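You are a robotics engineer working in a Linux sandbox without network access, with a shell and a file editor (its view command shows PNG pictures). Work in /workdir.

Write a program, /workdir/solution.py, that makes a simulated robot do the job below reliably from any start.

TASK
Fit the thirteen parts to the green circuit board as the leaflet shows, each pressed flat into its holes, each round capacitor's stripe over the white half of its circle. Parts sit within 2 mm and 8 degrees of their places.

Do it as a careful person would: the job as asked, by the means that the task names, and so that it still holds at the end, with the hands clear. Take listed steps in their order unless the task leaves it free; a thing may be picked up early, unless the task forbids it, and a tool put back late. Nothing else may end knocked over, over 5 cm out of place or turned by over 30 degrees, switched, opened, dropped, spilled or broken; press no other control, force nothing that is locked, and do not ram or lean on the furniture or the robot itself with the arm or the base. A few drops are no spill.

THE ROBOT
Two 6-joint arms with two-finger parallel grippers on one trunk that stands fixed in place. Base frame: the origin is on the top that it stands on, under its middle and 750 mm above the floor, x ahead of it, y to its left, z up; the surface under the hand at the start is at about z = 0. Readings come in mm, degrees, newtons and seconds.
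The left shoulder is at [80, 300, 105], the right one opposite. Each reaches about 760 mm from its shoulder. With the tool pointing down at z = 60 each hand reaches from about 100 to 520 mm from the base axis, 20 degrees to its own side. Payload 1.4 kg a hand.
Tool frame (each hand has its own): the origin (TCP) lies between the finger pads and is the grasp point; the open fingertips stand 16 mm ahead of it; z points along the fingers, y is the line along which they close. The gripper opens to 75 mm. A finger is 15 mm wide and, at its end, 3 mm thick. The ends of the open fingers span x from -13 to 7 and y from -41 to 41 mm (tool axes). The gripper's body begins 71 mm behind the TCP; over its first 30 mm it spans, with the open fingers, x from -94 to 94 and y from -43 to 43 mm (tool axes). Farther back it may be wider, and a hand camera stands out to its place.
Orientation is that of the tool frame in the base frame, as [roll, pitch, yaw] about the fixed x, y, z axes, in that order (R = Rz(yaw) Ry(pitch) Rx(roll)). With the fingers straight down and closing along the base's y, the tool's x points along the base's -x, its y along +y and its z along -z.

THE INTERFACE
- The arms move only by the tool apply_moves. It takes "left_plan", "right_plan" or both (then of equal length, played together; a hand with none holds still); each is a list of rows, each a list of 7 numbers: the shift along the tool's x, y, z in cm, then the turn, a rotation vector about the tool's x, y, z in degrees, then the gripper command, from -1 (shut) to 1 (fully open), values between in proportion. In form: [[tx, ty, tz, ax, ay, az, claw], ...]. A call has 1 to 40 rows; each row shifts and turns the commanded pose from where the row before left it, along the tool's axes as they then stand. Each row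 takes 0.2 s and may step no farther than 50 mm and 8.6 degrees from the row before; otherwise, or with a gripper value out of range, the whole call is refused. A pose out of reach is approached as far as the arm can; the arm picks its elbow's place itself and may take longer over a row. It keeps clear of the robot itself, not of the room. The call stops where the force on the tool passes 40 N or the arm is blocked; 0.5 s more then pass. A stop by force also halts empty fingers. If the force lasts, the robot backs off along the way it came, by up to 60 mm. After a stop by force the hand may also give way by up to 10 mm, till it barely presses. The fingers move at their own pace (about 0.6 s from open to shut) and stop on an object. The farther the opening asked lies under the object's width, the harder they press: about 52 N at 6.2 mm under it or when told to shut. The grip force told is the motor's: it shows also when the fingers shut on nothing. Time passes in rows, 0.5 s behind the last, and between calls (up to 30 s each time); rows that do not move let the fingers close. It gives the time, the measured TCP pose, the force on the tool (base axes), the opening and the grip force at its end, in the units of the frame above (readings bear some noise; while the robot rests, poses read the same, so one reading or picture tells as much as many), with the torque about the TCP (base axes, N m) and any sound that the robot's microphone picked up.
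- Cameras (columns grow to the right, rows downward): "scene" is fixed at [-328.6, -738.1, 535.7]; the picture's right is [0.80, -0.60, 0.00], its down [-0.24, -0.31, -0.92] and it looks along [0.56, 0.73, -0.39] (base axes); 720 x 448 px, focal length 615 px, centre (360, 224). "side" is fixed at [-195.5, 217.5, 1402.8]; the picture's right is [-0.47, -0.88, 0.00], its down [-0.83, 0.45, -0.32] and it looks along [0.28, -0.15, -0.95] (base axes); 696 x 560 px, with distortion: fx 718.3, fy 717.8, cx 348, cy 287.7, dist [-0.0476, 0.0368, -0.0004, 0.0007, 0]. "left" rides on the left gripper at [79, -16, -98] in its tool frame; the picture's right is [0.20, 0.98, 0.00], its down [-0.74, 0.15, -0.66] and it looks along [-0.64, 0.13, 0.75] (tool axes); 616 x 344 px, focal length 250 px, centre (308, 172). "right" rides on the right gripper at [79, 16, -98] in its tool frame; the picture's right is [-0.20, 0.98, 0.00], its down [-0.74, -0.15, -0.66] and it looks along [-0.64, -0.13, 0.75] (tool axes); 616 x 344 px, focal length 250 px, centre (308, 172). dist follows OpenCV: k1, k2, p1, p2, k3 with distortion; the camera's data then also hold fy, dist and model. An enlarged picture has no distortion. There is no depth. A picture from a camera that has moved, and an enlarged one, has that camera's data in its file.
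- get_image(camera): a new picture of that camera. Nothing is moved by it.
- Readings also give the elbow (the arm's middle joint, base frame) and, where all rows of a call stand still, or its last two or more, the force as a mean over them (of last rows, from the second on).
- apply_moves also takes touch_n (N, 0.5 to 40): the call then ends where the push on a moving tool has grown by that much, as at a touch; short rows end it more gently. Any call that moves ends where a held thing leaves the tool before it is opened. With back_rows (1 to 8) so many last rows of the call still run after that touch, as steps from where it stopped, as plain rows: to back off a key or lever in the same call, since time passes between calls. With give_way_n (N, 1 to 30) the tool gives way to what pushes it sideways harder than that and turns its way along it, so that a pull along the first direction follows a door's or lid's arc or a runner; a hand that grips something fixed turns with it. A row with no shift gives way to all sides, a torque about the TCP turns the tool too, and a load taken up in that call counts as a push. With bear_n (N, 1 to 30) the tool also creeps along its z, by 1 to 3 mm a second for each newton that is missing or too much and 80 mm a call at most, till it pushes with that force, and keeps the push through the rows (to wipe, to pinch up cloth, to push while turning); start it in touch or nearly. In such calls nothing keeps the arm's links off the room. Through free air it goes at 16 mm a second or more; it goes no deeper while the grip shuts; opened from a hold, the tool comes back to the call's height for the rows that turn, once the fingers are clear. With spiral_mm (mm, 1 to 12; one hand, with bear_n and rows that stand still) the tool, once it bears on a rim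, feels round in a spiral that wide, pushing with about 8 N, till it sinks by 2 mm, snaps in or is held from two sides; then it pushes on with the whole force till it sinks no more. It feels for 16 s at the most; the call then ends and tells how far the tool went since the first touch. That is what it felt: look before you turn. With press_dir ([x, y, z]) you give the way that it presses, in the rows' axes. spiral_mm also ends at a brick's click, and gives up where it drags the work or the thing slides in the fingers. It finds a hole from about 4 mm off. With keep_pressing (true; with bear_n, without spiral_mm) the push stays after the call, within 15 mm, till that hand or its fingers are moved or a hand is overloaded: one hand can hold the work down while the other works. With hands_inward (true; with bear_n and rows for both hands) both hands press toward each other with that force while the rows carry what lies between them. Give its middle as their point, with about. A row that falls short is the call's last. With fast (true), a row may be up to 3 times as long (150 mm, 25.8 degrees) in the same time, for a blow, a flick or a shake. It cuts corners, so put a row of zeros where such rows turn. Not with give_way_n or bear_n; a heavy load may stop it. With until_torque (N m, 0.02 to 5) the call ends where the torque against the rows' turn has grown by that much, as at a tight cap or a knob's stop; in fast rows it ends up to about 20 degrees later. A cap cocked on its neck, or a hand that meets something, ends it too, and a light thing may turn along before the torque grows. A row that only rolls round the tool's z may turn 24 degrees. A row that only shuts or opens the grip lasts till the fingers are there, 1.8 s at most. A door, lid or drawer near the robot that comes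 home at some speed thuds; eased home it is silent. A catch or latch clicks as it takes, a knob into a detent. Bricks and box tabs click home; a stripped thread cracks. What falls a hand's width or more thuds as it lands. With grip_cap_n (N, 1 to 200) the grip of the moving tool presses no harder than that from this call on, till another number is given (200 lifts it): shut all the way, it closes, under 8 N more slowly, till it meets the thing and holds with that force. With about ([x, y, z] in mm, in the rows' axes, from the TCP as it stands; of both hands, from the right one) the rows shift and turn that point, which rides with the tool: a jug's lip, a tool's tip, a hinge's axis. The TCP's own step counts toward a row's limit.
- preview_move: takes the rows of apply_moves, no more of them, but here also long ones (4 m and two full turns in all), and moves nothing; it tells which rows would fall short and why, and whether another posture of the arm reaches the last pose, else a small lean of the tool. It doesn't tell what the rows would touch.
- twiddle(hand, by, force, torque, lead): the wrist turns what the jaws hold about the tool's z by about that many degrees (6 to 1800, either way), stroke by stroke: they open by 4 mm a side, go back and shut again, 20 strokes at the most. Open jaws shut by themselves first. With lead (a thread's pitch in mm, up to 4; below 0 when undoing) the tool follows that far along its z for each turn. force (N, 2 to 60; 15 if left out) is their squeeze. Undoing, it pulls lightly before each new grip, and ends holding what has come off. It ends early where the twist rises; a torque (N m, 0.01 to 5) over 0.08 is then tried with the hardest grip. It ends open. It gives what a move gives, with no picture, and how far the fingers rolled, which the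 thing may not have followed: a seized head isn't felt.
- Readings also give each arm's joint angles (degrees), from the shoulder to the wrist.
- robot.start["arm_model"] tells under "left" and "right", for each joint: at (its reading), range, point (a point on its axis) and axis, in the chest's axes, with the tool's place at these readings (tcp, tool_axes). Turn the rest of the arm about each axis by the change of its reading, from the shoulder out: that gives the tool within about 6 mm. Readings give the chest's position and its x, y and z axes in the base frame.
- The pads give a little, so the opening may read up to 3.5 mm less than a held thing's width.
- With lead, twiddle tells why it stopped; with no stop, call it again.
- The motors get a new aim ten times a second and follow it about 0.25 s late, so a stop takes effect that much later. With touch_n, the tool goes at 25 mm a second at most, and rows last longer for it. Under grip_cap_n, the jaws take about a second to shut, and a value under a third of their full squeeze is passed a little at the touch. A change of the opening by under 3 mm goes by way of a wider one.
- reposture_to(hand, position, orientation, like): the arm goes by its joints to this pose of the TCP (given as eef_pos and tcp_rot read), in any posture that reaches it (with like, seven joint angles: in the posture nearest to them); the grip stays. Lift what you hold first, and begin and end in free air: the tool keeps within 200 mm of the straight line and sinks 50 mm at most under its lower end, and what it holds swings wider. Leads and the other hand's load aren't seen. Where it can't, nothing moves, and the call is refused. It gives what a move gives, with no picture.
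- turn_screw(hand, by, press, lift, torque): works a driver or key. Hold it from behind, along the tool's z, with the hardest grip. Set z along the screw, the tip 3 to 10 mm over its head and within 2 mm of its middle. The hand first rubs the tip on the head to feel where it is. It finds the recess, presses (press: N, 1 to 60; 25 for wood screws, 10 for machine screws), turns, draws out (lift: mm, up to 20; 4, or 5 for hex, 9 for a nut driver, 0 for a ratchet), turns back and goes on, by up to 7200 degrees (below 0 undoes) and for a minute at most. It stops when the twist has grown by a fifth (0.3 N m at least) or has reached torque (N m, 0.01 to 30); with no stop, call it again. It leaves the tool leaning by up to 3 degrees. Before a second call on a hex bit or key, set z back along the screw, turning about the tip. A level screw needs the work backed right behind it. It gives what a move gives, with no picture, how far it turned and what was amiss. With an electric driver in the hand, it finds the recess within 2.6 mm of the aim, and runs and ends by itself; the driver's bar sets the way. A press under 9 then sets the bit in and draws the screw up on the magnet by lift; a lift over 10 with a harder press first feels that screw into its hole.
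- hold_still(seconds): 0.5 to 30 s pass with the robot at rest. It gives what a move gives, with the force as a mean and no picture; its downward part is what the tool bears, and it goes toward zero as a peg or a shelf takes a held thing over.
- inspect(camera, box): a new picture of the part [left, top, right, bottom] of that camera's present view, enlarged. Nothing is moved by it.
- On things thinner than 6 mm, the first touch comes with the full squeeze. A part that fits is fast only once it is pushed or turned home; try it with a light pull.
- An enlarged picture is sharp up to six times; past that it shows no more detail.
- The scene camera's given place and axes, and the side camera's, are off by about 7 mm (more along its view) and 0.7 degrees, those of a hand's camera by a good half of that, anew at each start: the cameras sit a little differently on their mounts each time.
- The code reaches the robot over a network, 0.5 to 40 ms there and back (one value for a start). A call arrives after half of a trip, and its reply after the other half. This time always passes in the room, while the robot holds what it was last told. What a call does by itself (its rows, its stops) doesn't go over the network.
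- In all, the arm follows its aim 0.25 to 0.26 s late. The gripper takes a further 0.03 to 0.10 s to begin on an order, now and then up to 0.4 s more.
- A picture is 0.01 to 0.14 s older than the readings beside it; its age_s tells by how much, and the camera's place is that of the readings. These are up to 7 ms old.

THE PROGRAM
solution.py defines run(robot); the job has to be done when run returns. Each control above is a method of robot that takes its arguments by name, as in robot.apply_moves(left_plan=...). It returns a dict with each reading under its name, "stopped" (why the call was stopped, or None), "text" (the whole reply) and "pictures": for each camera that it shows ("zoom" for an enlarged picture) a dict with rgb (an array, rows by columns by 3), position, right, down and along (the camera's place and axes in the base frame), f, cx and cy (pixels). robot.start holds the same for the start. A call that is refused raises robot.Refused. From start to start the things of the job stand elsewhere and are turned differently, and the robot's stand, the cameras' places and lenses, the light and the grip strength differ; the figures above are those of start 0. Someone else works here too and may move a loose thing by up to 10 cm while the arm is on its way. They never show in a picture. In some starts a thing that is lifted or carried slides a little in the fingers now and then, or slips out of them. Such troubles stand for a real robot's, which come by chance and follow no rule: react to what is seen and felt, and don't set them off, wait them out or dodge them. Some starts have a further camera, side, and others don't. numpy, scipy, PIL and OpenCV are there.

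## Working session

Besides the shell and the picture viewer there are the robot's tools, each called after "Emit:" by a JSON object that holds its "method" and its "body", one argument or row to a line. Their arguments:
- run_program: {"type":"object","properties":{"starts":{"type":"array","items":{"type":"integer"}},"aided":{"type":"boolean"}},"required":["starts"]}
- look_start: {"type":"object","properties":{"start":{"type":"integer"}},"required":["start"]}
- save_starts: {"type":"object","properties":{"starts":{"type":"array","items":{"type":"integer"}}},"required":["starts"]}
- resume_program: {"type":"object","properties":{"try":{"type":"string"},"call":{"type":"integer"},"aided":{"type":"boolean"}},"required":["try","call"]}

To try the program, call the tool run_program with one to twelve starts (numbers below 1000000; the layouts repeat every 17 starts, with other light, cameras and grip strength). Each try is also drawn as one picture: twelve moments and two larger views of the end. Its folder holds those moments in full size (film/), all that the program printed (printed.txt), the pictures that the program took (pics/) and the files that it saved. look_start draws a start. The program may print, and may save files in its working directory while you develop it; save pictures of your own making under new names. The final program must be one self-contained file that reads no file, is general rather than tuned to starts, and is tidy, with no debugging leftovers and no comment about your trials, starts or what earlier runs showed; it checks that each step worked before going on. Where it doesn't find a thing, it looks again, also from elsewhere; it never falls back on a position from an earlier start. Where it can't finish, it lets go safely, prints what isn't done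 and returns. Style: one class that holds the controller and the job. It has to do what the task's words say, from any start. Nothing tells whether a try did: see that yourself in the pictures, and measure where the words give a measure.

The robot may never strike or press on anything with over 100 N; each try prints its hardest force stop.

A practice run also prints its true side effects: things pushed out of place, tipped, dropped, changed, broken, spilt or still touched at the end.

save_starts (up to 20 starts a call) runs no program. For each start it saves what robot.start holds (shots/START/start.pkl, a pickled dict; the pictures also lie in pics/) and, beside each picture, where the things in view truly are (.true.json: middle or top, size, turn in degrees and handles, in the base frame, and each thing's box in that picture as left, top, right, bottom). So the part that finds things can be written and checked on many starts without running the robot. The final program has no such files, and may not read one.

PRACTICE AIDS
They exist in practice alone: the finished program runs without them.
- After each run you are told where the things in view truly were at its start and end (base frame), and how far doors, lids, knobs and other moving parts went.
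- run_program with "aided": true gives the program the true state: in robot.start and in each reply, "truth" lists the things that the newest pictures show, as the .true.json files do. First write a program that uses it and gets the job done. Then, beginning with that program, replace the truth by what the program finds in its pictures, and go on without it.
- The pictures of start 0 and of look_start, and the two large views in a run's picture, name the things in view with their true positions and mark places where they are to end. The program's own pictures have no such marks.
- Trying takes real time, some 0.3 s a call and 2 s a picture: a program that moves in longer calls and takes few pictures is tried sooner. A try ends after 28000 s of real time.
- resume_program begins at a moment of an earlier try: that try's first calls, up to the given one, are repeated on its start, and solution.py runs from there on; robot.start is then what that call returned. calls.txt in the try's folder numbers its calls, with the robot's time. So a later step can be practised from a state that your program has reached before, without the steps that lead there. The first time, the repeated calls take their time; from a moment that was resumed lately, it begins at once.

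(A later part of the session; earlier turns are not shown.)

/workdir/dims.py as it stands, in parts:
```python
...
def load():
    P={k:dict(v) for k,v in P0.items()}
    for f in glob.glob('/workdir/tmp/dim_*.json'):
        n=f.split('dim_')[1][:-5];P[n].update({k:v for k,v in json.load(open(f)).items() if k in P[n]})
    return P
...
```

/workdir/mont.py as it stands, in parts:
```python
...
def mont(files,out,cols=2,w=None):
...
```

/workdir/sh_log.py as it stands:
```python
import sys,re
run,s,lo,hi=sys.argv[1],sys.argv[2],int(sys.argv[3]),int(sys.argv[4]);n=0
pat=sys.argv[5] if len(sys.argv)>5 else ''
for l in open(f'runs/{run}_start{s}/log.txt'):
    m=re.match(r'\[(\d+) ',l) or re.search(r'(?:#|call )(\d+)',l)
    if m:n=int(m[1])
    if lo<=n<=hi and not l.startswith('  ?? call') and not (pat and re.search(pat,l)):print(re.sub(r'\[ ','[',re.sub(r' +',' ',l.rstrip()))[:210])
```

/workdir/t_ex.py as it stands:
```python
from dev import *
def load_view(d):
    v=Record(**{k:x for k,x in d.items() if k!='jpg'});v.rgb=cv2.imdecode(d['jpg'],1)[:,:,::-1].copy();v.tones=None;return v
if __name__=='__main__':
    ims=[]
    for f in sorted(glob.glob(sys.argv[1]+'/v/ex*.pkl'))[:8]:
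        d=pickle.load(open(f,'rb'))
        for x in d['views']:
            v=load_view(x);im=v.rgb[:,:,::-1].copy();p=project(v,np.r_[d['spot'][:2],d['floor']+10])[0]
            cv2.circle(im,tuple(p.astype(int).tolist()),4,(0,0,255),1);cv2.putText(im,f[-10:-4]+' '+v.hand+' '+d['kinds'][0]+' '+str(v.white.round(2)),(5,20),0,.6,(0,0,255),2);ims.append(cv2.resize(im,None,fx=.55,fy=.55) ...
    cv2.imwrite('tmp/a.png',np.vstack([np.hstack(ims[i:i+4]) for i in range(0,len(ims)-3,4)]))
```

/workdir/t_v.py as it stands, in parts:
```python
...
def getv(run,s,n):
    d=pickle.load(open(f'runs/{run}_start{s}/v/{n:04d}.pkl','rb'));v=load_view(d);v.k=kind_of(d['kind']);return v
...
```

Emit:
{"method": "run_program", "body": {
  "starts": [200,201,202,203,210,211],
  "aided": true
}}

```text
start 200: the program ran to its end; ended at 1385 s after 917 calls; force stops 0; side effects: none; picture: runs/032_start200/film.png
truly, at the start (base frame, mm): black mains inlet middle [204.0, 323.0, 8.0], turned 130.0 degrees; yellow film capacitor middle [419.0, 213.0, 5.0], turned 115.0 degrees; blue varistor middle [336.0, 370.0, 4.0], turned -133.0 degrees; mains choke middle [114.0, -16.0, 14.0], turned 156.0 degrees; large black capacitor middle [151.0, 204.0, 12.0], turned -91.0 degrees; silver heat sink middle [159.0, 266.0, 10.0], turned 52.0 degrees; yellow transformer middle [105.0, 83.0, 17.0], turned -108.0 degrees; black heat sink middle [177.0, -4.0, 7.0], turned 49.0 degrees; green terminal block middle [92.0, -110.0, 6.0], turned -157.0 degrees; copper rod coil middle [221.0, -159.0, 7.0], turned 106.0 degrees; small green capacitor middle [430.0, -292.0, 6.0], turned -104.0 degrees; small green capacitor middle [98.0, -170.0, 6.0], turned 116.0 degrees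; small green capacitor middle [251.0, -347.0, 20.0], turned -29.0 degrees; small spares box middle [448.0, 285.0, 51.0], turned -90.0 degrees; small spares box middle [445.0, 349.0, 51.0], turned -91.0 degrees; small spares box middle [445.0, 285.0, 17.0], turned -92.0 degrees
truly, at the end (base frame, mm): black mains inlet middle [204.0, 323.0, 8.0], turned 130.0 degrees; yellow film capacitor middle [399.0, 197.0, 5.0], turned 115.0 degrees; blue varistor middle [336.0, 370.0, 4.0], turned -133.0 degrees; mains choke middle [114.0, -16.0, 14.0], turned 156.0 degrees; large black capacitor middle [251.0, 2.0, 36.0], turned -90.0 degrees; silver heat sink middle [302.0, 4.0, 36.0], turned -90.0 degrees; yellow transformer middle [105.0, 83.0, 17.0], turned -108.0 degrees; black heat sink middle [177.0, -4.0, 7.0], turned 49.0 degrees; green terminal block middle [92.0, -110.0, 6.0], turned -157.0 degrees; copper rod coil middle [221.0, -159.0, 7.0], turned 106.0 degrees; small green capacitor middle [430.0, -292.0, 6.0], turned -104.0 degrees; small green capacitor middle [98.0, -170.0, 6.0], turned 116.0 degrees; small green capacitor middle [251.0, -347.0, 20.0], turned -29.0 degrees; yellow-label adapter lead middle [249.0, -531.0, 4.0]; yellow-label wall adapter middle [346.0, -504.0, 13.0], turned -94.0 degrees; yellow-ring barrel plug middle [352.0, -563.0, 6.0], turned -94.0 degrees
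Not fitted: terminal, inlet, varistor, film capacitor, coil, choke, small capacitor, small capacitor, small capacitor, transformer, black heat sink

start 201: the program ran to its end; ended at 469 s after 385 calls; force stops 0; side effects: none; picture: runs/032_start201/film.png
truly, at the start (base frame, mm): black mains inlet middle [241.0, 196.0, 8.0], turned -8.0 degrees; yellow film capacitor middle [52.0, 99.0, 5.0], turned -138.0 degrees; blue varistor middle [435.0, 61.0, 4.0], turned -84.0 degrees; mains choke middle [298.0, 214.0, 14.0], turned -12.0 degrees; large black capacitor middle [164.0, 38.0, 18.0], turned -58.0 degrees; silver heat sink middle [266.0, 40.0, 21.0], turned 62.0 degrees; yellow transformer middle [76.0, -108.0, 17.0], turned -136.0 degrees; black heat sink middle [231.0, -302.0, 18.0], turned 0.0 degrees; green terminal block middle [127.0, -499.0, 6.0], turned 164.0 degrees; copper rod coil middle [272.0, -372.0, 23.0], turned 18.0 degrees; small green capacitor middle [165.0, -271.0, 6.0], turned -180.0 degrees; small green capacitor middle [147.0, -201.0, 6.0], turned 48.0 degrees; small green capacitor middle [149.0, -132.0, 6.0], turned 121.0 degrees; small spares box middle [448.0, 327.0, 51.0], turned -88.0 degrees; small spares box middle [451.0, 263.0, 51.0], turned -92.0 degrees; small spares box middle [445.0, 327.0, 17.0], turned -90.0 degrees
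truly, at the end (base frame, mm): black mains inlet middle [241.0, 196.0, 8.0], turned -8.0 degrees; yellow film capacitor middle [52.0, 99.0, 5.0], turned -138.0 degrees; blue varistor middle [297.0, -106.0, 30.0], turned 90.0 degrees; mains choke middle [298.0, 214.0, 14.0], turned -12.0 degrees; large black capacitor middle [164.0, 38.0, 18.0], turned -58.0 degrees; silver heat sink middle [266.0, 40.0, 21.0], turned 62.0 degrees; yellow transformer middle [76.0, -108.0, 17.0], turned -136.0 degrees; black heat sink middle [231.0, -302.0, 18.0], turned 0.0 degrees; green terminal block middle [127.0, -499.0, 6.0], turned 164.0 degrees; copper rod coil middle [272.0, -372.0, 23.0], turned 18.0 degrees; small green capacitor middle [165.0, -271.0, 6.0], turned -180.0 degrees; small green capacitor middle [147.0, -201.0, 6.0], turned 48.0 degrees; small green capacitor middle [149.0, -132.0, 6.0], turned 121.0 degrees; yellow-label adapter lead middle [249.0, -681.0, 4.0]; yellow-label wall adapter middle [346.0, -654.0, 13.0], turned -94.0 degrees; small spares box middle [445.0, 391.0, 51.0], turned -89.0 degrees
Not fitted: terminal, inlet, film capacitor, coil, choke, small capacitor, small capacitor, small capacitor, transformer, large capacitor, silver heat sink, black heat sink

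start 202: the program ran to its end; ended at 759 s after 617 calls; force stops 0; side effects: none; picture: runs/032_start202/film.png
truly, at the start (base frame, mm): black mains inlet middle [379.0, 374.0, 8.0], turned -127.0 degrees; yellow film capacitor middle [347.0, 468.0, 5.0], turned 1.0 degrees; blue varistor middle [170.0, 389.0, 4.0], turned -60.0 degrees; mains choke middle [119.0, 193.0, 14.0], turned -133.0 degrees; large black capacitor middle [150.0, 146.0, 18.0], turned -3.0 degrees; silver heat sink middle [180.0, 94.0, 7.0], turned 156.0 degrees; yellow transformer middle [339.0, 233.0, 27.0], turned 180.0 degrees; black heat sink middle [426.0, -286.0, 7.0], turned -90.0 degrees; green terminal block middle [495.0, -226.0, 6.0], turned 13.0 degrees; copper rod coil middle [149.0, -234.0, 7.0], turned 0.0 degrees; small green capacitor middle [273.0, -120.0, 6.0], turned 122.0 degrees; small green capacitor middle [124.0, -69.0, 6.0], turned -156.0 degrees; small green capacitor middle [113.0, 47.0, 6.0], turned -114.0 degrees; small spares box middle [448.0, 335.0, 51.0], turned -90.0 degrees; small spares box middle [445.0, 335.0, 17.0], turned -92.0 degrees; small spares box middle [445.0, 399.0, 51.0], turned -91.0 degrees
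truly, at the end (base frame, mm): black mains inlet middle [251.0, 128.0, 27.0], turned -90.0 degrees; yellow film capacitor middle [347.0, 468.0, 5.0], turned 1.0 degrees; blue varistor middle [170.0, 389.0, 4.0], turned -60.0 degrees; mains choke middle [119.0, 193.0, 14.0], turned -133.0 degrees; large black capacitor middle [150.0, 146.0, 18.0], turned -3.0 degrees; silver heat sink middle [180.0, 94.0, 7.0], turned 156.0 degrees; yellow transformer middle [339.0, 233.0, 27.0], turned 180.0 degrees; black heat sink middle [426.0, -286.0, 7.0], turned -90.0 degrees; green terminal block middle [301.0, -70.0, 27.0], turned -91.0 degrees; copper rod coil middle [149.0, -234.0, 7.0], turned 0.0 degrees; small green capacitor middle [273.0, -120.0, 6.0], turned 122.0 degrees; small green capacitor middle [124.0, -69.0, 6.0], turned -156.0 degrees; small green capacitor middle [113.0, 47.0, 6.0], turned -114.0 degrees; yellow-label adapter lead middle [249.0, -481.0, 4.0]; yellow-label wall adapter middle [346.0, -454.0, 13.0], turned -94.0 degrees; red-label wall adapter middle [346.0, -589.0, 13.0], turned -87.0 degrees
Not fitted: varistor, film capacitor, coil, choke, small capacitor, small capacitor, small capacitor, transformer, large capacitor, silver heat sink, black heat sink

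start 203: the program ran to its end; ended at 634 s after 515 calls; force stops 0; side effects: none; picture: runs/032_start203/film.png
truly, at the start (base frame, mm): black mains inlet middle [99.0, 682.0, 8.0], turned 103.0 degrees; yellow film capacitor middle [295.0, 766.0, 14.0], turned -83.0 degrees; blue varistor middle [201.0, 784.0, 4.0], turned -97.0 degrees; mains choke middle [35.0, 740.0, 14.0], turned -11.0 degrees; large black capacitor middle [258.0, 839.0, 18.0], turned 159.0 degrees; silver heat sink middle [161.0, 543.0, 7.0], turned 44.0 degrees; yellow transformer middle [145.0, 467.0, 17.0], turned 91.0 degrees; black heat sink middle [290.0, 52.0, 7.0], turned -168.0 degrees; green terminal block middle [365.0, 299.0, 10.0], turned -176.0 degrees; copper rod coil middle [408.0, 159.0, 7.0], turned -170.0 degrees; small green capacitor middle [215.0, 204.0, 20.0], turned -2.0 degrees; small green capacitor middle [418.0, 46.0, 6.0], turned 161.0 degrees; small green capacitor middle [42.0, 157.0, 6.0], turned 151.0 degrees; red-label wall adapter middle [346.0, -189.0, 13.0], turned -87.0 degrees; leaflet middle [508.0, 470.0, 133.0], turned -91.0 degrees; yellow-ring barrel plug middle [352.0, -113.0, 6.0], turned -94.0 degrees
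truly, at the end (base frame, mm): black mains inlet middle [99.0, 682.0, 8.0], turned 103.0 degrees; yellow film capacitor middle [297.0, 524.0, 29.0], turned -90.0 degrees; blue varistor middle [297.0, 494.0, 30.0], turned 90.0 degrees; mains choke middle [35.0, 740.0, 14.0], turned -11.0 degrees; large black capacitor middle [258.0, 839.0, 18.0], turned 159.0 degrees; silver heat sink middle [161.0, 543.0, 7.0], turned 44.0 degrees; yellow transformer middle [145.0, 467.0, 17.0], turned 91.0 degrees; black heat sink middle [290.0, 52.0, 7.0], turned -168.0 degrees; green terminal block middle [365.0, 299.0, 10.0], turned -176.0 degrees; copper rod coil middle [408.0, 159.0, 7.0], turned -170.0 degrees; small green capacitor middle [215.0, 204.0, 20.0], turned -2.0 degrees; small green capacitor middle [418.0, 46.0, 6.0], turned 161.0 degrees; small green capacitor middle [42.0, 157.0, 6.0], turned 151.0 degrees; leaflet middle [508.0, 470.0, 133.0], turned -91.0 degrees; small spares box middle [448.0, 735.0, 51.0], turned -90.0 degrees; small spares box middle [445.0, 735.0, 17.0], turned -92.0 degrees
Not fitted: terminal, inlet, coil, choke, small capacitor, small capacitor, small capacitor, transformer, large capacitor, silver heat sink, black heat sink

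start 210: the program ran to its end; ended at 1081 s after 797 calls; force stops 0; side effects: none; picture: runs/032_start210/film.png
truly, at the start (base frame, mm): black mains inlet middle [229.0, 305.0, 8.0], turned -77.0 degrees; yellow film capacitor middle [36.0, 73.0, 5.0], turned -109.0 degrees; blue varistor middle [372.0, 77.0, 4.0], turned 179.0 degrees; mains choke middle [159.0, -53.0, 14.0], turned -15.0 degrees; large black capacitor middle [101.0, -48.0, 18.0], turned -36.0 degrees; silver heat sink middle [354.0, 308.0, 7.0], turned 69.0 degrees; yellow transformer middle [334.0, 152.0, 27.0], turned -80.0 degrees; black heat sink middle [130.0, -395.0, 7.0], turned 124.0 degrees; green terminal block middle [127.0, 23.0, 6.0], turned 52.0 degrees; copper rod coil middle [134.0, -182.0, 7.0], turned 163.0 degrees; small green capacitor middle [350.0, -10.0, 6.0], turned -148.0 degrees; small green capacitor middle [431.0, -313.0, 6.0], turned -54.0 degrees; small green capacitor middle [115.0, -229.0, 6.0], turned -43.0 degrees; small spares box middle [445.0, 299.0, 51.0], turned -91.0 degrees; small spares box middle [448.0, 235.0, 51.0], turned -90.0 degrees; small spares box middle [451.0, 363.0, 51.0], turned -92.0 degrees
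truly, at the end (base frame, mm): black mains inlet middle [229.0, 305.0, 8.0], turned -77.0 degrees; yellow film capacitor middle [297.0, 24.0, 29.0], turned -88.0 degrees; blue varistor middle [372.0, 77.0, 4.0], turned 179.0 degrees; mains choke middle [159.0, -53.0, 14.0], turned -15.0 degrees; large black capacitor middle [101.0, -48.0, 18.0], turned -36.0 degrees; silver heat sink middle [354.0, 308.0, 7.0], turned 69.0 degrees; yellow transformer middle [334.0, 152.0, 27.0], turned -80.0 degrees; black heat sink middle [130.0, -395.0, 7.0], turned 124.0 degrees; green terminal block middle [127.0, 23.0, 6.0], turned 52.0 degrees; copper rod coil middle [134.0, -153.0, 7.0], turned -57.0 degrees; small green capacitor middle [241.0, -160.0, 32.0], turned -91.0 degrees; small green capacitor middle [241.0, -131.0, 32.0], turned -89.0 degrees; small green capacitor middle [269.0, -131.0, 32.0], turned -90.0 degrees; yellow-label adapter lead middle [249.0, -581.0, 4.0]; yellow-label wall adapter middle [346.0, -554.0, 13.0], turned -94.0 degrees; yellow-ring barrel plug middle [352.0, -613.0, 6.0], turned -94.0 degrees
Not fitted: terminal, inlet, varistor, coil, choke, transformer, large capacitor, silver heat sink, black heat sink

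start 211: the program ran to its end; ended at 734 s after 572 calls; force stops 0; side effects: none; picture: runs/032_start211/film.png
truly, at the start (base frame, mm): black mains inlet middle [88.0, -13.0, 8.0], turned 130.0 degrees; yellow film capacitor middle [145.0, 179.0, 5.0], turned -111.0 degrees; blue varistor middle [38.0, 166.0, 4.0], turned 163.0 degrees; mains choke middle [169.0, 91.0, 14.0], turned 61.0 degrees; large black capacitor middle [128.0, 376.0, 18.0], turned 104.0 degrees; silver heat sink middle [365.0, 147.0, 8.0], turned 55.0 degrees; yellow transformer middle [347.0, 396.0, 17.0], turned -134.0 degrees; black heat sink middle [147.0, -57.0, 7.0], turned -71.0 degrees; green terminal block middle [7.0, -160.0, 6.0], turned 121.0 degrees; copper rod coil middle [296.0, -340.0, 7.0], turned 42.0 degrees; small green capacitor middle [481.0, -214.0, 6.0], turned 95.0 degrees; small green capacitor middle [178.0, -71.0, 6.0], turned -162.0 degrees; small green capacitor middle [186.0, -159.0, 25.0], turned 46.0 degrees; small spares box middle [448.0, 335.0, 51.0], turned -90.0 degrees; small spares box middle [445.0, 335.0, 17.0], turned -92.0 degrees; small spares box middle [445.0, 399.0, 51.0], turned -91.0 degrees
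truly, at the end (base frame, mm): black mains inlet middle [88.0, -13.0, 8.0], turned 130.0 degrees; yellow film capacitor middle [116.0, 123.0, 5.0], turned -117.0 degrees; blue varistor middle [297.0, 94.0, 30.0], turned -90.0 degrees; mains choke middle [169.0, 91.0, 14.0], turned 61.0 degrees; large black capacitor middle [128.0, 376.0, 18.0], turned 104.0 degrees; silver heat sink middle [365.0, 147.0, 8.0], turned 55.0 degrees; yellow transformer middle [347.0, 396.0, 17.0], turned -134.0 degrees; black heat sink middle [147.0, -57.0, 7.0], turned -71.0 degrees; green terminal block middle [301.0, -70.0, 27.0], turned -91.0 degrees; copper rod coil middle [296.0, -340.0, 7.0], turned 42.0 degrees; small green capacitor middle [481.0, -214.0, 6.0], turned 95.0 degrees; small green capacitor middle [178.0, -71.0, 6.0], turned -162.0 degrees; small green capacitor middle [186.0, -159.0, 25.0], turned 46.0 degrees; yellow-label adapter lead middle [249.0, -481.0, 4.0]; yellow-label wall adapter middle [346.0, -454.0, 13.0], turned -94.0 degrees; red-label wall adapter middle [346.0, -589.0, 13.0], turned -87.0 degrees
Not fitted: inlet, film capacitor, coil, choke, small capacitor, small capacitor, small capacitor, transformer, large capacitor, silver heat sink, black heat sink
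```

```bash
cd /workdir; python3 t_sum.py 032; grep -v "^       land\|^     #\|^  trail" runs/032_start200/log.txt | sed -n 1,110p | cut -c1-220
```

```text
200 end rss 242 1385s cpu 372 | film@143:Ge!e!e!eGeGe!e!e!e!e!e!e!!FAIL large@447:PHsI.**m silver@520:PHI.**m film@578:e!e!eGeG!GeGeGeGe!e!e!e!e!e!e!!FAIL film@729:e!e!e!e!e!e!e!e!e!e!!FAIL film@791:e!e!e!e!e!e!e!e!e!e!!FAIL film@853:e!e!e!e!e!e!e!e!e!e!!FAIL
201 end rss 239 469s cpu 47 | varistor@151:G!GePHI.**m
202 end rss 238 759s cpu 68 | terminal@141:GeVeeeGePHI..**m inlet@503:GePHI.**m
203 end rss 235 634s cpu 49 | varistor@148:PDePHI.**m film@387:GePDePHI.**m
210 end rss 228 1081s cpu 87 | film@153:GeGeGePHI.**m small@445:PDGePH!H!HsHsI.**mm small@611:PHsI.**m small@688:ePHsI.**m
211 end rss 232 734s cpu 61 | terminal@141:PHI.**m varistor@373:GeP!P!P!P!P!P!P!P!P!P!!FAIL varistor@488:eP!PHI.**m
49 Missing no hand can take the 
12 Trouble the fingers did not get to their place 
2 Missing the is not where it was 
1 NoWay no free way for the arm 
[143 178s cpu 8] ========= film capacitor
[143 178s cpu 8] survey None
[197 246s cpu 9] scanned 16
[205 262s cpu 14] examine [102.  82.   0.] transformer [101.  80.  19.] up [0.   0.01 1.  ] sup 0.66 col 0.74 score 440 lead 89.4
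[211 270s cpu 16] examine [174.  -8.   0.] black heat sink [173.  -7.   5.] up [ 0.    1.   -0.01] sup 0.62 col 0.96 score 454 lead 25.5
[217 276s cpu 18] examine [144. 199.   0.] large capacitor [146. 202.  12.] up [-0.83  0.55 -0.  ] sup 0.66 col 0.56 score 266 lead 74.8
[224 284s cpu 20] examine [156. 256.   0.] silver heat sink [155. 264.   8.] up [0.44 0.9  0.01] sup 0.55 col 0.08 score 170 lead 13.1
[230 291s cpu 22] examine [417. 214.   0.] film capacitor [416. 212.   2.] up [ 1.    0.   -0.01] sup 0.69 col 0.99 score 230 lead 28.8
[236 297s cpu 23] examine [330. 364.   0.] varistor [333. 368.   4.] up [ 1.    0.02 -0.02] sup 0.69 col 0.44 score 127 lead 23.6
[242 305s cpu 24] examine [204. 325.   0.] inlet [200. 321.   7.] up [ 0.33 -0.    0.94] sup 0.62 col 0.73 score 216 lead 19.6
[250 316s cpu 26] examine [ 360. -506.    0.] nothing 2
[256 321s cpu 28] examine [ 321. -506.    0.] nothing 2
[262 328s cpu 29] examine [ 240. -350.    0.] small capacitor [ 246. -351.   19.] up [ 0.18 -0.98 -0.  ] sup 0.65 col 0.69 score 153 lead 27.5
[269 334s cpu 31] examine [ 216. -161.    0.] coil [ 217. -162.    6.] up [ 0.23 -0.97 -0.02] sup 0.54 col 0.80 score 94 lead 67.0
[275 341s cpu 34] examine [114. -20.   0.] choke [110. -19.  13.] up [-0. -0.  1.] sup 0.55 col 0.78 score 209 lead 222.3
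[281 349s cpu 35] examine [  87. -116.    0.] terminal [  88. -113.    6.] up [-1.    0.01 -0.01] sup 0.64 col 0.82 score 136 lead 33.1
[287 356s cpu 36] examine [  87. -176.    0.] small capacitor [  95. -173.    5.] up [-0.04 -1.   -0.  ] sup 0.65 col 0.51 score 136 lead 37.2
[293 362s cpu 38] examine [ 174. -230.    0.] nothing 2
[300 371s cpu 40] examine [ 183. -347.    0.] nothing 2
[306 376s cpu 42] examine [ 174. -329.    0.] nothing 2
[312 383s cpu 43] examine [ 174. -302.    0.] nothing 2
[318 391s cpu 45] examine [ 174. -281.    0.] nothing 2
[324 398s cpu 46] examine [ 174. -260.    0.] nothing 2
[331 406s cpu 47] examine [ 423. -296.    0.] small capacitor [ 427. -295.    4.] up [-0.05 -1.   -0.01] sup 0.66 col 0.58 score 143 lead 47.1
[339 424s cpu 49] examine [-45. -41.  -0.] nothing 2
[345 435s cpu 52] examine [ 180. -191.    0.] nothing 2
[345 435s cpu 52] surveyed, lacking [] oddments 4
[345 435s cpu 54] drag left cost -1.8 from [415. 214.   2.] step [-28. -10.   0.] lean 44
    dragged to [392. 205.   2.]
[362 464s cpu 55] examine [392. 205.   2.] film capacitor [392. 202.   6.] up [ 1.    0.01 -0.  ] sup 0.70 col 0.99 score 240 lead 30.3
  TROUBLE Missing no hand can take the film capacitor @ ['advance', 'take', 'take']
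[368 472s cpu 59] examine [391. 204.   6.] film capacitor [393. 202.   5.] up [ 1.    0.01 -0.08] sup 0.59 col 0.99 score 197 lead 17.2
  TROUBLE Missing no hand can take the film capacitor @ ['advance', 'take', 'take']
[374 478s cpu 61] examine [392. 204.   4.] film capacitor [392. 202.   5.] up [ 1.  0. -0.] sup 0.70 col 0.98 score 244 lead 32.1
  TROUBLE Missing no hand can take the film capacitor @ ['advance', 'take', 'take']
[380 489s cpu 64] examine [391. 204.   5.] film capacitor [393. 203.   4.] up [-1.  0. -0.] sup 0.73 col 0.84 score 224 lead 28.3
[380 489s cpu 66] drag left cost 6.6 from [392. 205.   4.] step [-7. 19.  0.] lean 34
    dragged to [387. 221.   4.]
[395 510s cpu 67] examine [387. 221.   4.] film capacitor [388. 216.   4.] up [-1. -0.  0.] sup 0.71 col 0.94 score 232 lead 23.3
[395 510s cpu 70] drag left cost 2.0 from [388. 218.   4.] step [ -0. -20.   0.] lean 9
    dragged to [387. 199.   4.]
[410 534s cpu 70] examine [387. 199.   4.] film capacitor [396. 198.   5.] up [ 1.    0.01 -0.  ] sup 0.74 col 0.98 score 244 lead 31.2
  TROUBLE Missing no hand can take the film capacitor @ ['advance', 'take', 'take']
[416 548s cpu 77] examine [395. 200.   5.] film capacitor [396. 197.   3.] up [-1.   -0.02 -0.01] sup 0.71 col 0.95 score 242 lead 31.6
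  TROUBLE Missing no hand can take the film capacitor @ ['advance', 'take', 'take']
[422 560s cpu 84] examine [395. 199.   3.] film capacitor [396. 198.   4.] up [ 1. -0. -0.] sup 0.72 col 0.98 score 242 lead 27.3
  TROUBLE Missing no hand can take the film capacitor @ ['advance', 'take', 'take']
[428 572s cpu 91] examine [395. 200.   4.] film capacitor [396. 198.   4.] up [-1.   -0.   -0.01] sup 0.71 col 0.94 score 233 lead 42.1
  TROUBLE Missing no hand can take the film capacitor @ ['advance', 'take', 'take']
[434 583s cpu 98] examine [395. 200.   4.] film capacitor [396. 198.   4.] up [-1.  0. -0.] sup 0.68 col 0.93 score 219 lead 49.8
  TROUBLE Missing no hand can take the film capacitor @ ['advance', 'take', 'take']
[441 595s cpu 104] examine [395. 200.   4.] film capacitor [395. 198.   4.] up [-1.    0.01  0.01] sup 0.69 col 0.89 score 215 lead 31.7
  TROUBLE Missing no hand can take the film capacitor @ ['advance', 'take', 'take']
[447 610s cpu 111] examine [394. 200.   4.] film capacitor [396. 198.   5.] up [ 1.   -0.   -0.01] sup 0.75 col 0.98 score 241 lead 17.4
  TROUBLE Missing no hand can take the film capacitor @ ['advance', 'take', 'take']
[447 610s cpu 118] FAILED film capacitor
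[447 610s cpu 118] ========= large capacitor
   plan left cost 2.8 at [144. 202.  12.] up [-0.83  0.55 -0.  ] tip [ 6.5 -4.3 12. ] lean 0 open 39
[447 610s cpu 119] pick
     grasp opening 23.5 of 25.0 force 58
[455 628s cpu 120] hand_over left cost 2.4 taken tip [-1.  -1.7 12. ] z [ 0.  0. -1.]
     grasp opening 23.5 of 25.0 force 58
[470 646s cpu 120] present right
     roll #480 [-0.   -0.01 -0.  ] sup 0.78 col 0.45 slides [ 0.    0.   -0.52 -2.17]
     pin roll #480 eye [ 0.52 -0.11 -0.85] 1.0 w 1.08
    PRESENTED turn [-0.28  0.05  0.42]
[480 661s cpu 121] insert right tip [-0.8 -1.7 12.1] z [-0.01 -0.01 -1.  ]
    lookouts 70 [0.71 0.71 0.7 ]
     across depth 0.56 side 0.04 turn [ 0.02 -0.    0.  ]
     across depth -0.17 side 0.02 turn [ 0.07 -0.03 -0.  ]
     across depth -0.09 side 0.04 turn [0.04 0.01 0.  ]
    line_up calls 14 miss 0.43 way 4.5 bias [ 0.02  0.01 -0.26  0.28 -0.11  0.04]
  ?? call 507 ['heard: snap']
  !! call 507 heard snap
    press 5.0 kin [0.34 0.46 0.39] [-0.12  0.2   0.01] F [2.0, 1.3, 6.5]
    press 14.0 kin [0.57 0.81 0.86] [ 0.02  0.19 -0.02] F [0.3, 1.2, 15.0]
[511 703s cpu 123] measure
     roll #520 [0. 0. 0.] sup 0.64 col 0.00 slides [-0.06 -0.01  0.   -0.03]
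   MEASURED large capacitor [ 0.07  0.04 -0.08 -0.   -0.19  0.22]
[520 714s cpu 124] done large capacitor
[520 714s cpu 124] ========= silver heat sink
   plan left cost 16.0 at [156. 262.   9.] up [0.44 0.9  0.01] tip [-0.   4.8 22. ] lean 32 open 43
[520 714s cpu 125] pick
     grasp opening 34.8 of 36.0 force 58
[530 729s cpu 125] hand_over left cost 8.7 taken tip [ 0.  -2.1 11.7] z [-0.    0.5  -0.87]
     grasp opening 34.8 of 36.0 force 58
[546 749s cpu 127] insert right tip [-0.5 -2.4 12.1] z [-0.02  0.5  -0.87]
    lookouts 70 [0.84 0.82 0.78]
     across depth 1.00 side 0.05 turn [ 0.12 -0.18 -0.02]
     across depth -0.12 side 0.02 turn [ 0.24 -0.16  0.04]
    line_up calls 6 miss 0.31 way 5.0 bias [ 0.01 -0.2  -0.1  -0.16 -0.29  0.13]
  ?? call 565 ['heard: snap']
  !! call 565 heard snap
    press 5.0 kin [-0.41  0.74  0.66] [-0.23  0.17  0.22] F [0.3, 1.2, 6.0]
    press 14.0 kin [-0.98  0.25  0.99] [-0.73  0.24  0.45] F [0.7, 0.7, 16.5]
[569 790s cpu 130] measure
   MEASURED silver heat sink [ 0.07  0.11  0.07 -0.07 -0.15  0.02]
[578 804s cpu 130] done silver heat sink
[578 804s cpu 130] ========= film capacitor
[584 810s cpu 131] examine [395. 200.   5.] film capacitor [396. 198.   5.] up [ 1.    0.01 -0.  ] sup 0.78 col 0.99 score 257 lead 28.3
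  TROUBLE Missing no hand can take the film capacitor @ ['advance', 'take', 'take']
[591 823s cpu 138] examine [395. 200.   5.] film capacitor [396. 197.   3.] up [ 1. -0. -0.] sup 0.72 col 0.99 score 236 lead 16.9
  TROUBLE Missing no hand can take the film capacitor @ ['advance', 'take', 'take']
[597 834s cpu 145] examine [395. 199.   3.] film capacitor [396. 198.   4.] up [ 1.   -0.   -0.01] sup 0.73 col 0.95 score 236 lead 32.1
[597 834s cpu 148] drag left cost 0.9 from [395. 200.   4.] step [-15.  13.   0.] lean 35
    dragged to [382. 211.   4.]
[612 859s cpu 149] examine [382. 211.   4.] film capacitor [385. 208.   5.] up [ 1. -0.  0.] sup 0.71 col 0.97 score 221 lead 17.0
[612 859s cpu 153] drag left cost 1.3 from [384. 210.   5.] step [ 3. 20.  0.] lean 7
  TROUBLE Trouble the left fingers did not get to their place @ ['advance', 'take', 'take', 'drag', 'drag', 'dock', 'dock']
[620 876s cpu 157] drag left cost 1.5 from [384. 210.   5.] step [ 3. 20.  0.] lean 15
```

```bash
cd /workdir; python3 sh_log.py 032 211 373 530 "^     #|^  trail" | cut -c1-200 | head -120
```

```text
[373 427s cpu 40] done terminal
[373 427s cpu 40] ========= varistor
[373 427s cpu 43] drag left cost -13.1 from [36. 163. 4.] step [57. -69. 0.] lean 22
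 land [-0.07 0.05 -1.05 0.36 -0.15 0.22] room -3 F [-0.3, -0.2, 1.0]
 dragged to [91. 97. 4.]
[393 463s cpu 44] examine [91. 97. 4.] varistor [89. 96. 4.] up [1. -0.01 -0. ] sup 0.73 col 0.97 score 194 lead 33.6
 plan left cost 3.3 at [88. 97. 4.] up [1. -0.01 -0. ] tip [-3. 0. 4.] lean 0 open 32
[393 463s cpu 44] pick
 land [1.34 2.71 -10.2 -0.11 0.14 -0.15] room 5 F [-0.6, -0.7, 11.6]
 TROUBLE Trouble the left fingers did not get to their place @ ['advance', 'take', 'take', 'pick', 'pick', 'dock', 'dock']
 plan right cost 5.0 at [89. 96. 3.] up [1. 0.01 -0.01] tip [-0.5 0. 8.1] lean 20 open 32
[400 472s cpu 45] pick
 land [2.85 -2.75 -10.82 0.43 1.13 0.31] room 7 F [1.8, -3.1, 7.3]
 TROUBLE Trouble the right fingers did not get to their place @ ['advance', 'take', 'take', 'pick', 'pick', 'dock', 'dock']
 plan right cost 6.0 at [89. 97. 3.] up [1. -0.04 -0.01] tip [-1.5 0. -4. ] lean 2 open 32
[409 489s cpu 47] pick
 land [2.31 3.21 -0.34 -0.3 0.26 0.19] room -2 F [1.1, -0.6, 2.0]
 land [-0.02 -1.8 -7.9 0.73 0.04 -0. ] room 2 F [-0.4, -0.6, 5.5]
 TROUBLE Trouble the right fingers did not get to their place @ ['advance', 'take', 'take', 'pick', 'pick', 'dock', 'dock']
 plan right cost 6.5 at [89. 98. 3.] up [1. -0.01 -0.01] tip [0.6 -0. 5.1] lean 29 open 32
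[418 505s cpu 48] pick
 land [-5.69 -1.04 -6.71 0.46 -0.6 0.04] room 8 F [-1.7, -1.1, 4.3]
 TROUBLE Trouble the right fingers did not get to their place @ ['advance', 'take', 'take', 'pick', 'pick', 'dock', 'dock']
 plan left cost 6.8 at [89. 97. 3.] up [1. -0. -0.] tip [0.2 0. 5.7] lean 20 open 32
[426 515s cpu 49] pick
 land [4.85 3.05 -8.19 -0.22 0.52 -0.46] room 6 F [0.2, -1.2, 9.7]
 TROUBLE Trouble the left fingers did not get to their place @ ['advance', 'take', 'take', 'pick', 'pick', 'dock', 'dock']
 plan left cost 8.0 at [87. 96. 3.] up [1. 0.03 -0. ] tip [0.8 0. -0.4] lean 20 open 32
[435 533s cpu 51] pick
 land [-2.08 2.9 -8. -0.18 -0.29 0.3 ] room 3 F [-3.3, 3.4, 16.0]
 TROUBLE Trouble the left fingers did not get to their place @ ['advance', 'take', 'take', 'pick', 'pick', 'dock', 'dock']
 plan right cost 8.7 at [89. 95. 3.] up [1. -0. -0.] tip [-1.2 0. 6.2] lean 20 open 32
[443 543s cpu 52] pick
 land [2.39 -0.48 -11.56 -0.07 1.41 0.03] room 6 F [1.0, -2.7, 6.8]
 TROUBLE Trouble the right fingers did not get to their place @ ['advance', 'take', 'take', 'pick', 'pick', 'dock', 'dock']
 plan right cost 10.9 at [88. 97. 3.] up [1. -0.05 -0.01] tip [1.9 -0. 8.4] lean 40 open 32
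[452 560s cpu 53] pick
 land [-3.19 -0.28 -7.32 0.36 -0.37 -0.01] room 5 F [-0.4, -2.0, 5.1]
 TROUBLE Trouble the right fingers did not get to their place @ ['advance', 'take', 'take', 'pick', 'pick', 'dock', 'dock']
 plan left cost 10.9 at [88. 98. 3.] up [1. -0.01 -0.01] tip [0.2 0. 5.7] lean 20 open 32
[460 573s cpu 54] pick
 land [3.56 0.24 -8.64 0.14 0.49 -0.47] room 8 F [0.4, -1.3, 8.0]
 TROUBLE Trouble the left fingers did not get to their place @ ['advance', 'take', 'take', 'pick', 'pick', 'dock', 'dock']
 plan right cost 11.0 at [88. 96. 3.] up [1. 0.03 -0. ] tip [-1.5 0. -4. ] lean 2 open 32
[469 591s cpu 56] pick
 land [0.25 2.27 -3.38 -0.29 0.26 0.28] room -1 F [0.2, -0.5, 2.6]
 land [-1.91 -1.44 -7.48 0.85 -0.29 -0.38] room 1 F [-1.7, -1.3, 6.7]
 TROUBLE Trouble the right fingers did not get to their place @ ['advance', 'take', 'take', 'pick', 'pick', 'dock', 'dock']
[481 614s cpu 56] FAILED varistor
[481 614s cpu 56] ========= terminal
[481 614s cpu 56] measure
 MEASURED terminal [-0.29 0.14 -0.09 0.23 2.66 -0.09]
[488 619s cpu 57] done terminal
[488 619s cpu 57] ========= varistor
[496 631s cpu 57] examine [90. 99. 3.] varistor [90. 95. 4.] up [-1. 0.01 -0.01] sup 0.74 col 0.60 score 171 lead 27.6
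 plan left cost 3.0 at [88. 97. 4.] up [-1. 0.01 -0.01] tip [3. -0. 4.] lean 1 open 32
[496 631s cpu 57] pick
 land [1.2 2.47 -9.67 -0.16 -0.39 -0.08] room 5 F [-0.3, 0.4, 13.8]
 TROUBLE Trouble the left fingers did not get to their place @ ['advance', 'take', 'take', 'pick', 'pick', 'dock', 'dock']
 plan right cost 5.0 at [89. 96. 4.] up [-1. -0.02 -0.01] tip [0.5 -0. 8.1] lean 20 open 32
[503 639s cpu 58] pick
 land [-1.02 -1.39 -0.62 0.3 -0.01 0.12] room -2 F [-0.3, -0.7, 2.7]
 land [-0.52 -0.13 -0.6 0.01 -0.28 -0.15] room -2 F [0.0, -0.8, 2.2]
 grasp opening 16.7 of 18.0 force 53
[515 659s cpu 59] hand_over right cost 2.9 taken tip [0. 0. 14.5] z [0. 0. -1.]
 land [-0.58 2.86 0.21 -0.53 -0.14 0.22] room -1 F [-1.7, 3.6, -0.6]
 land [-0.06 0.74 0.54 -0.04 -0.03 0.17] room 1 F [-0.8, 3.9, 0.5]
 grasp opening 6.8 of 8.0 force 53
```

```bash
cd /workdir; python3 sh_log.py 032 210 445 560 "^  trail" | cut -c1-200 | head -120
```

```text
[445 598s cpu 54] done film capacitor
[445 598s cpu 54] ========= small capacitor
 plan right cost 16.2 at [345. -13. 6.] up [-0.13 -0.99 0.01] tip [0.5 3.7 22.5] lean 1 open 20
[445 598s cpu 56] pick
 #450 fit [0.06 0.33 0.35 5.25 0.66 -0.46] sup 0.77 col 0.67 len 157 swell -0.7
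 land [0.03 -1.27 0.02 0.35 0.07 0.17] room -5 F [-1.3, 0.7, 1.9]
 land [0.68 0.19 -0.48 -0.03 -0.03 -0.15] room -4 F [-0.4, 1.2, 1.7]
 grasp opening 10.8 of 12.6 force 57
 #457 fit [-0.67 -0.35 -0.14 6.33 0.1 0.26] sup 0.80 col 0.76 len 119 swell -0.4
[457 620s cpu 56] put_down right
[463 630s cpu 60] drag right cost -18.0 from [111. -229. 6.] step [-16. 89. 0.] lean 25
 land [0.25 -0.77 0.45 0.22 -0.04 0.03] room 1 F [0.8, -1.1, 1.5]
 dragged to [95. -140. 6.]
[482 658s cpu 61] examine [95. -140. 6.] small capacitor [80. -163. 6.] up [-0.83 0.54 0.15] sup 0.52 col 0.60 score 87 lead 27.6
 plan right cost 3.2 at [78. -165. 7.] up [-0.83 0.54 0.15] tip [3.2 -2.1 4.5] lean 9 open 27
[482 658s cpu 62] pick
 #485 fit [-0.45 -0.07 0.58 0.44 -3.54 -0.05] sup 0.54 col 0.52 len 185 swell -1.3
 land [0.39 0.55 0.47 -0.14 0.2 -0.23] room -2 F [-0.5, 0.5, 3.6]
 grasp opening 11.1 of 12.6 force 57
 #490 fit [1.53 -0.44 1.16 0.45 -1.06 1.05] sup 0.62 col 0.46 len 146 swell -0.3
[490 669s cpu 63] hand_over right cost 2.3 taken tip [0. -0.3 14.3] z [-0. 0.17 -0.98]
 #493 fit [0.03 -0.35 -0.02 -0.9 -0.01 0.99] sup 0.58 col 0.53 len 146 swell -0.4
 #496 fit [0.21 -2.47 -0.04 2.73 -1.4 1.17] sup 0.38 col 0.30 len 112 swell 0.1
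 #498 fit [0.07 -1.42 0.37 -0.45 0.22 -0.25] sup 0.30 col 0.22 len 110 swell -0.1
 TROUBLE Missing the small capacitor is not where it was @ ['advance', 'bring', 'bring', 'hand_over', 'hand_over', 'regard']
[499 682s cpu 64] hand_over right cost 2.3 taken tip [0. -0.3 14.3] z [-0. 0.17 -0.98]
 #504 fit [0.05 -0.48 -0.02 0.73 0.02 0.78] sup 0.62 col 0.66 len 146 swell -0.5
 #507 fit [0.96 -0.78 0.25 1.14 -2.06 0.26] sup 0.36 col 0.38 len 111 swell 0.1
 TROUBLE Missing the small capacitor is not where it was @ ['advance', 'bring', 'bring', 'hand_over', 'hand_over', 'regard']
[507 694s cpu 64] hand_over right cost 2.3 taken tip [0. -0.3 14.3] z [-0. 0.17 -0.98]
 #512 fit [0.02 -0.47 -0.05 0.15 0.03 0.54] sup 0.59 col 0.68 len 146 swell -0.2
 #515 fit [0.52 -1.03 2.31 2.47 0.13 -0.26] sup 0.43 col 0.40 len 112 swell -0.7
 #517 fit [-0.81 -0.93 2.3 1.97 -1.03 -0.5 ] sup 0.43 col 0.35 len 112 swell -0.9
 land [0.97 -2.64 -0.26 0.43 -0.03 0.42] room -0 F [-2.7, 2.5, -0.7]
 land [-1.1 0.88 0.6 -0.04 0.01 -0.07] room 1 F [-1.7, 3.1, -0.3]
 grasp opening 11.1 of 12.6 force 57
 #526 fit [0.15 0.09 -0.1 0.15 2.89 1.76] sup 0.47 col 0.34 len 97 swell 0.2
 #526 fit [0.37 0.04 -0.42 0.1 2.77 1.67] sup 0.49 col 0.33 len 102 swell 0.1
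[526 718s cpu 65] present left
 #533 fit [0.08 0.07 0.06 0.4 0.37 -0.12] sup 0.49 col 0.21 len 100 swell -0.5
 #533 fit [0.03 0.08 0.13 0.43 0.37 -0.19] sup 0.49 col 0.20 len 100 swell -0.4
 roll #536 [-0.04 0.03 0.01] sup 0.61 col 0.35 slides [-0. -0. -1.32 1.7 ]
 #536 fit [-0.95 -0.6 0.71 -0.62 -0.04 0.06] sup 0.85 col 0.04 len 124 swell -0.4
 pin roll #536 eye [-0.61 0.07 0.79] 0.0 w 0.00
 PRESENTED turn [179.7 -2.8 0.21]
[536 732s cpu 66] hand_over left cost 2.6 taken tip [-0. -4. 15.] z [0. 0. -1.]
 #541 fit [-0.33 0.12 -0.24 0.73 1.85 -1.43] sup 0.75 col 0.26 len 74 swell -0.2
 #544 fit [2.4 0.22 2.15 -0.66 1.45 0.54] sup 0.82 col -0.21 len 127 swell -0.4
 #546 fit [2.02 -0.14 2.54 -0.6 1.34 0.41] sup 0.77 col -0.06 len 124 swell -0.5
 land [-0.82 -0.01 -0.66 0.13 -0.16 -0.18] room 0 F [-0.9, -2.4, -0.5]
 grasp opening 11.1 of 12.6 force 57
 #553 fit [-0.97 -0.24 0.45 -0.71 0.32 1.78] sup 0.85 col -0.27 len 84 swell -1.4
[553 754s cpu 66] present right
 #558 fit [-0.08 -0.26 -0.08 -0.52 -0.57 -0.84] sup 0.77 col -0.48 len 84 swell -0.5
```

```bash
cd /workdir; export OMP_NUM_THREADS=1; ls runs/032_start211/v | tr '\n' ' '; ls runs/032_start211/film; grep -n "examine\|surveyed" runs/032_start211/log.txt | cut -c1-150; cat t_v.py
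```

```text
0309.pkl 0314.pkl 0318.pkl 0321.pkl 0323.pkl 0330.pkl 0336.pkl 0338.pkl 0341.pkl 0342.pkl 0347.pkl 0348.pkl 0357.pkl 0358.pkl 0396.pkl 0405.pkl 0412.pkl 0422.pkl 0431.pkl 0439.pkl 0448.pkl 0456.pkl 0465.pkl 0475.pkl 0499.pkl 0508.pkl 0515.pkl 0519.pkl 0522.pkl 0524.pkl 0533.pkl 0539.pkl 0541.pkl 0544.pkl 0545.pkl 0554.pkl 0555.pkl ck0141.pkl ck0304.pkl ck0314.pkl ck0330.pkl ck0364.pkl ck0373.pkl ck0386.pkl ck0393.pkl ck0400.pkl ck0409.pkl ck0418.pkl ck0426.pkl ck0435.pkl ck0443.pkl ck0452.pkl ck0460.pkl ck0469.pkl ck0481.pkl ck0488.pkl ck0496.pkl ck0503.pkl ck0515.pkl ck0533.pkl ck0561.pkl ex0201.pkl ex0207.pkl ex0215.pkl ex0221.pkl ex0227.pkl ex0233.pkl ex0240.pkl ex0246.pkl ex0254.pkl ex0261.pkl ex0267.pkl ex0273.pkl ex0279.pkl ex0285.pkl ex0292.pkl ex0298.pkl ex0304.pkl ex0393.pkl ex0496.pkl me0373.pkl me0488.pkl me0570.pkl sc0195.pkl 00_0s.png
01_27s.png
02_68s.png
03_95s.png
04_124s.png
05_161s.png
06_230s.png
07_292s.png
08_366s.png
09_459s.png
10_631s.png
11_734s.png
5:[201 212s cpu 13] examine [144. -66.   0.] black heat sink [146. -61.   6.] up [0. 1. 0.] sup 0.62 col 0.92 score 443 lead 33.6
6:[207 221s cpu 14] examine [ 87. -21.   0.] inlet [ 88. -17.   7.] up [ 0.33 -0.01  0.94] sup 0.68 col 0.57 score 232 lead 22.2
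7:[215 232s cpu 16] examine [168.  84.   0.] choke [168.  85.  13.] up [-0.  0.  1.] sup 0.62 col 0.84 score 262 lead 237.4
8:[221 238s cpu 18] examine [147. 171.   0.] film capacitor [146. 173.   5.] up [ 1.  0. -0.] sup 0.74 col 0.99 score 250 lead 29.2
9:[227 245s cpu 19] examine [351. 390.   0.] transformer [349. 390.  16.] up [0. 0. 1.] sup 0.68 col 0.79 score 503 lead 83.7
10:[233 252s cpu 20] examine [129. 372.   0.] large capacitor [129. 371.  17.] up [-0.    0.01  1.  ] sup 0.78 col 0.22 score 248 lead 51.4
11:[240 261s cpu 22] examine [372. 144.   0.] silver heat sink [365. 139.   6.] up [-0.    0.99 -0.14] sup 0.64 col 0.22 score 301 lead 18.4
12:[246 269s cpu 23] examine [ 36. 162.   0.] varistor [ 38. 162.   4.] up [-1.    0.   -0.01] sup 0.68 col 0.98 score 154 lead 31.9
13:[254 282s cpu 25] examine [ 348. -453.    0.] film capacitor [ 343. -467.   22.] up [ 1.   -0.    0.02] sup 0.45 col 0.95 score 138 lead 8.1
14:[261 289s cpu 26] examine [ 294. -351.    0.] coil [ 292. -345.    6.] up [ 0.02 -1.   -0.  ] sup 0.68 col 0.85 score 133 lead 4.4
15:[267 295s cpu 28] examine [ 321. -462.    0.] nothing 2
16:[273 302s cpu 30] examine [ 357. -462.    0.] film capacitor [ 344. -469.   14.] up [0.04 0.02 1.  ] sup 0.45 col 0.97 score 123 lead 13.4
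17:[279 309s cpu 31] examine [ 474. -225.    0.] small capacitor [ 479. -221.    5.] up [-0.04 -1.    0.01] sup 0.69 col 0.59 score 157 lead 56.7
18:[285 314s cpu 32] examine [ 360. -300.    0.] nothing 2
19:[292 321s cpu 33] examine [   0. -168.    0.] terminal [   5. -164.    5.] up [-1.    0.01  0.  ] sup 0.69 col 0.87 score 159 lead 50.0
20:[298 328s cpu 35] examine [180. -84.   0.] small capacitor [177. -76.   7.] up [0.41 0.91 0.  ] sup 0.63 col 0.65 score 140 lead 53.6
21:[304 334s cpu 37] examine [ 186. -144.    0.] small capacitor [ 184. -164.   25.] up [ 0.   -0.01  1.  ] sup 0.72 col -0.22 score 87 lead 10.1
22:[304 334s cpu 37] surveyed, lacking [] oddments 4
63:[393 463s cpu 44] examine [91. 97.  4.] varistor [89. 96.  4.] up [ 1.   -0.01 -0.  ] sup 0.73 col 0.97 score 194 lead 33.6
127:[496 631s cpu 57] examine [90. 99.  3.] varistor [90. 95.  4.] up [-1.    0.01 -0.01] sup 0.74 col 0.60 score 171 lead 27.6
from t_ex import *
KS={}
def kind_of(n):
    if n not in KS:KS[n]=build_kind(n)
    return KS[n]
def getv(run,s,n):
    d=pickle.load(open(f'runs/{run}_start{s}/v/{n:04d}.pkl','rb'));v=load_view(d);v.k=kind_of(d['kind']);return v
def tile(v,T,label,S=270,draw=True,pad=1.25):
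    im=overlay(v.k.model,T,v,S=S,pad=pad,draw=draw);cv2.putText(im,label,(3,14),0,.45,(0,255,255),1);return im
if __name__=='__main__':
    ims=[]
    for a in sys.argv[2:]:
        s,n=map(int,a.split(':'));v=getv(sys.argv[1],s,n);T=v.fit if v.fit is not None else v.guess
        ims+=[tile(v,T,a,draw=False),tile(v,T,v.kind)]
    mont(ims,'tmp/a.png',4 if len(ims)<=16 else 6)
```

```bash
cd /workdir; export OMP_NUM_THREADS=1; python3 - <<'E'
from t_v import *
ims=[]
for n in (396,412,448,499):
    v=getv('032',211,n);ims.append(v.rgb)
d=pickle.load(open('runs/032_start211/v/ex0496.pkl','rb'))
for x in d['views']:ims.append(load_view(x).rgb)
mont([np.ascontiguousarray(i) for i in ims],'tmp/a.png',2)
E
```

```text
(no output)
```

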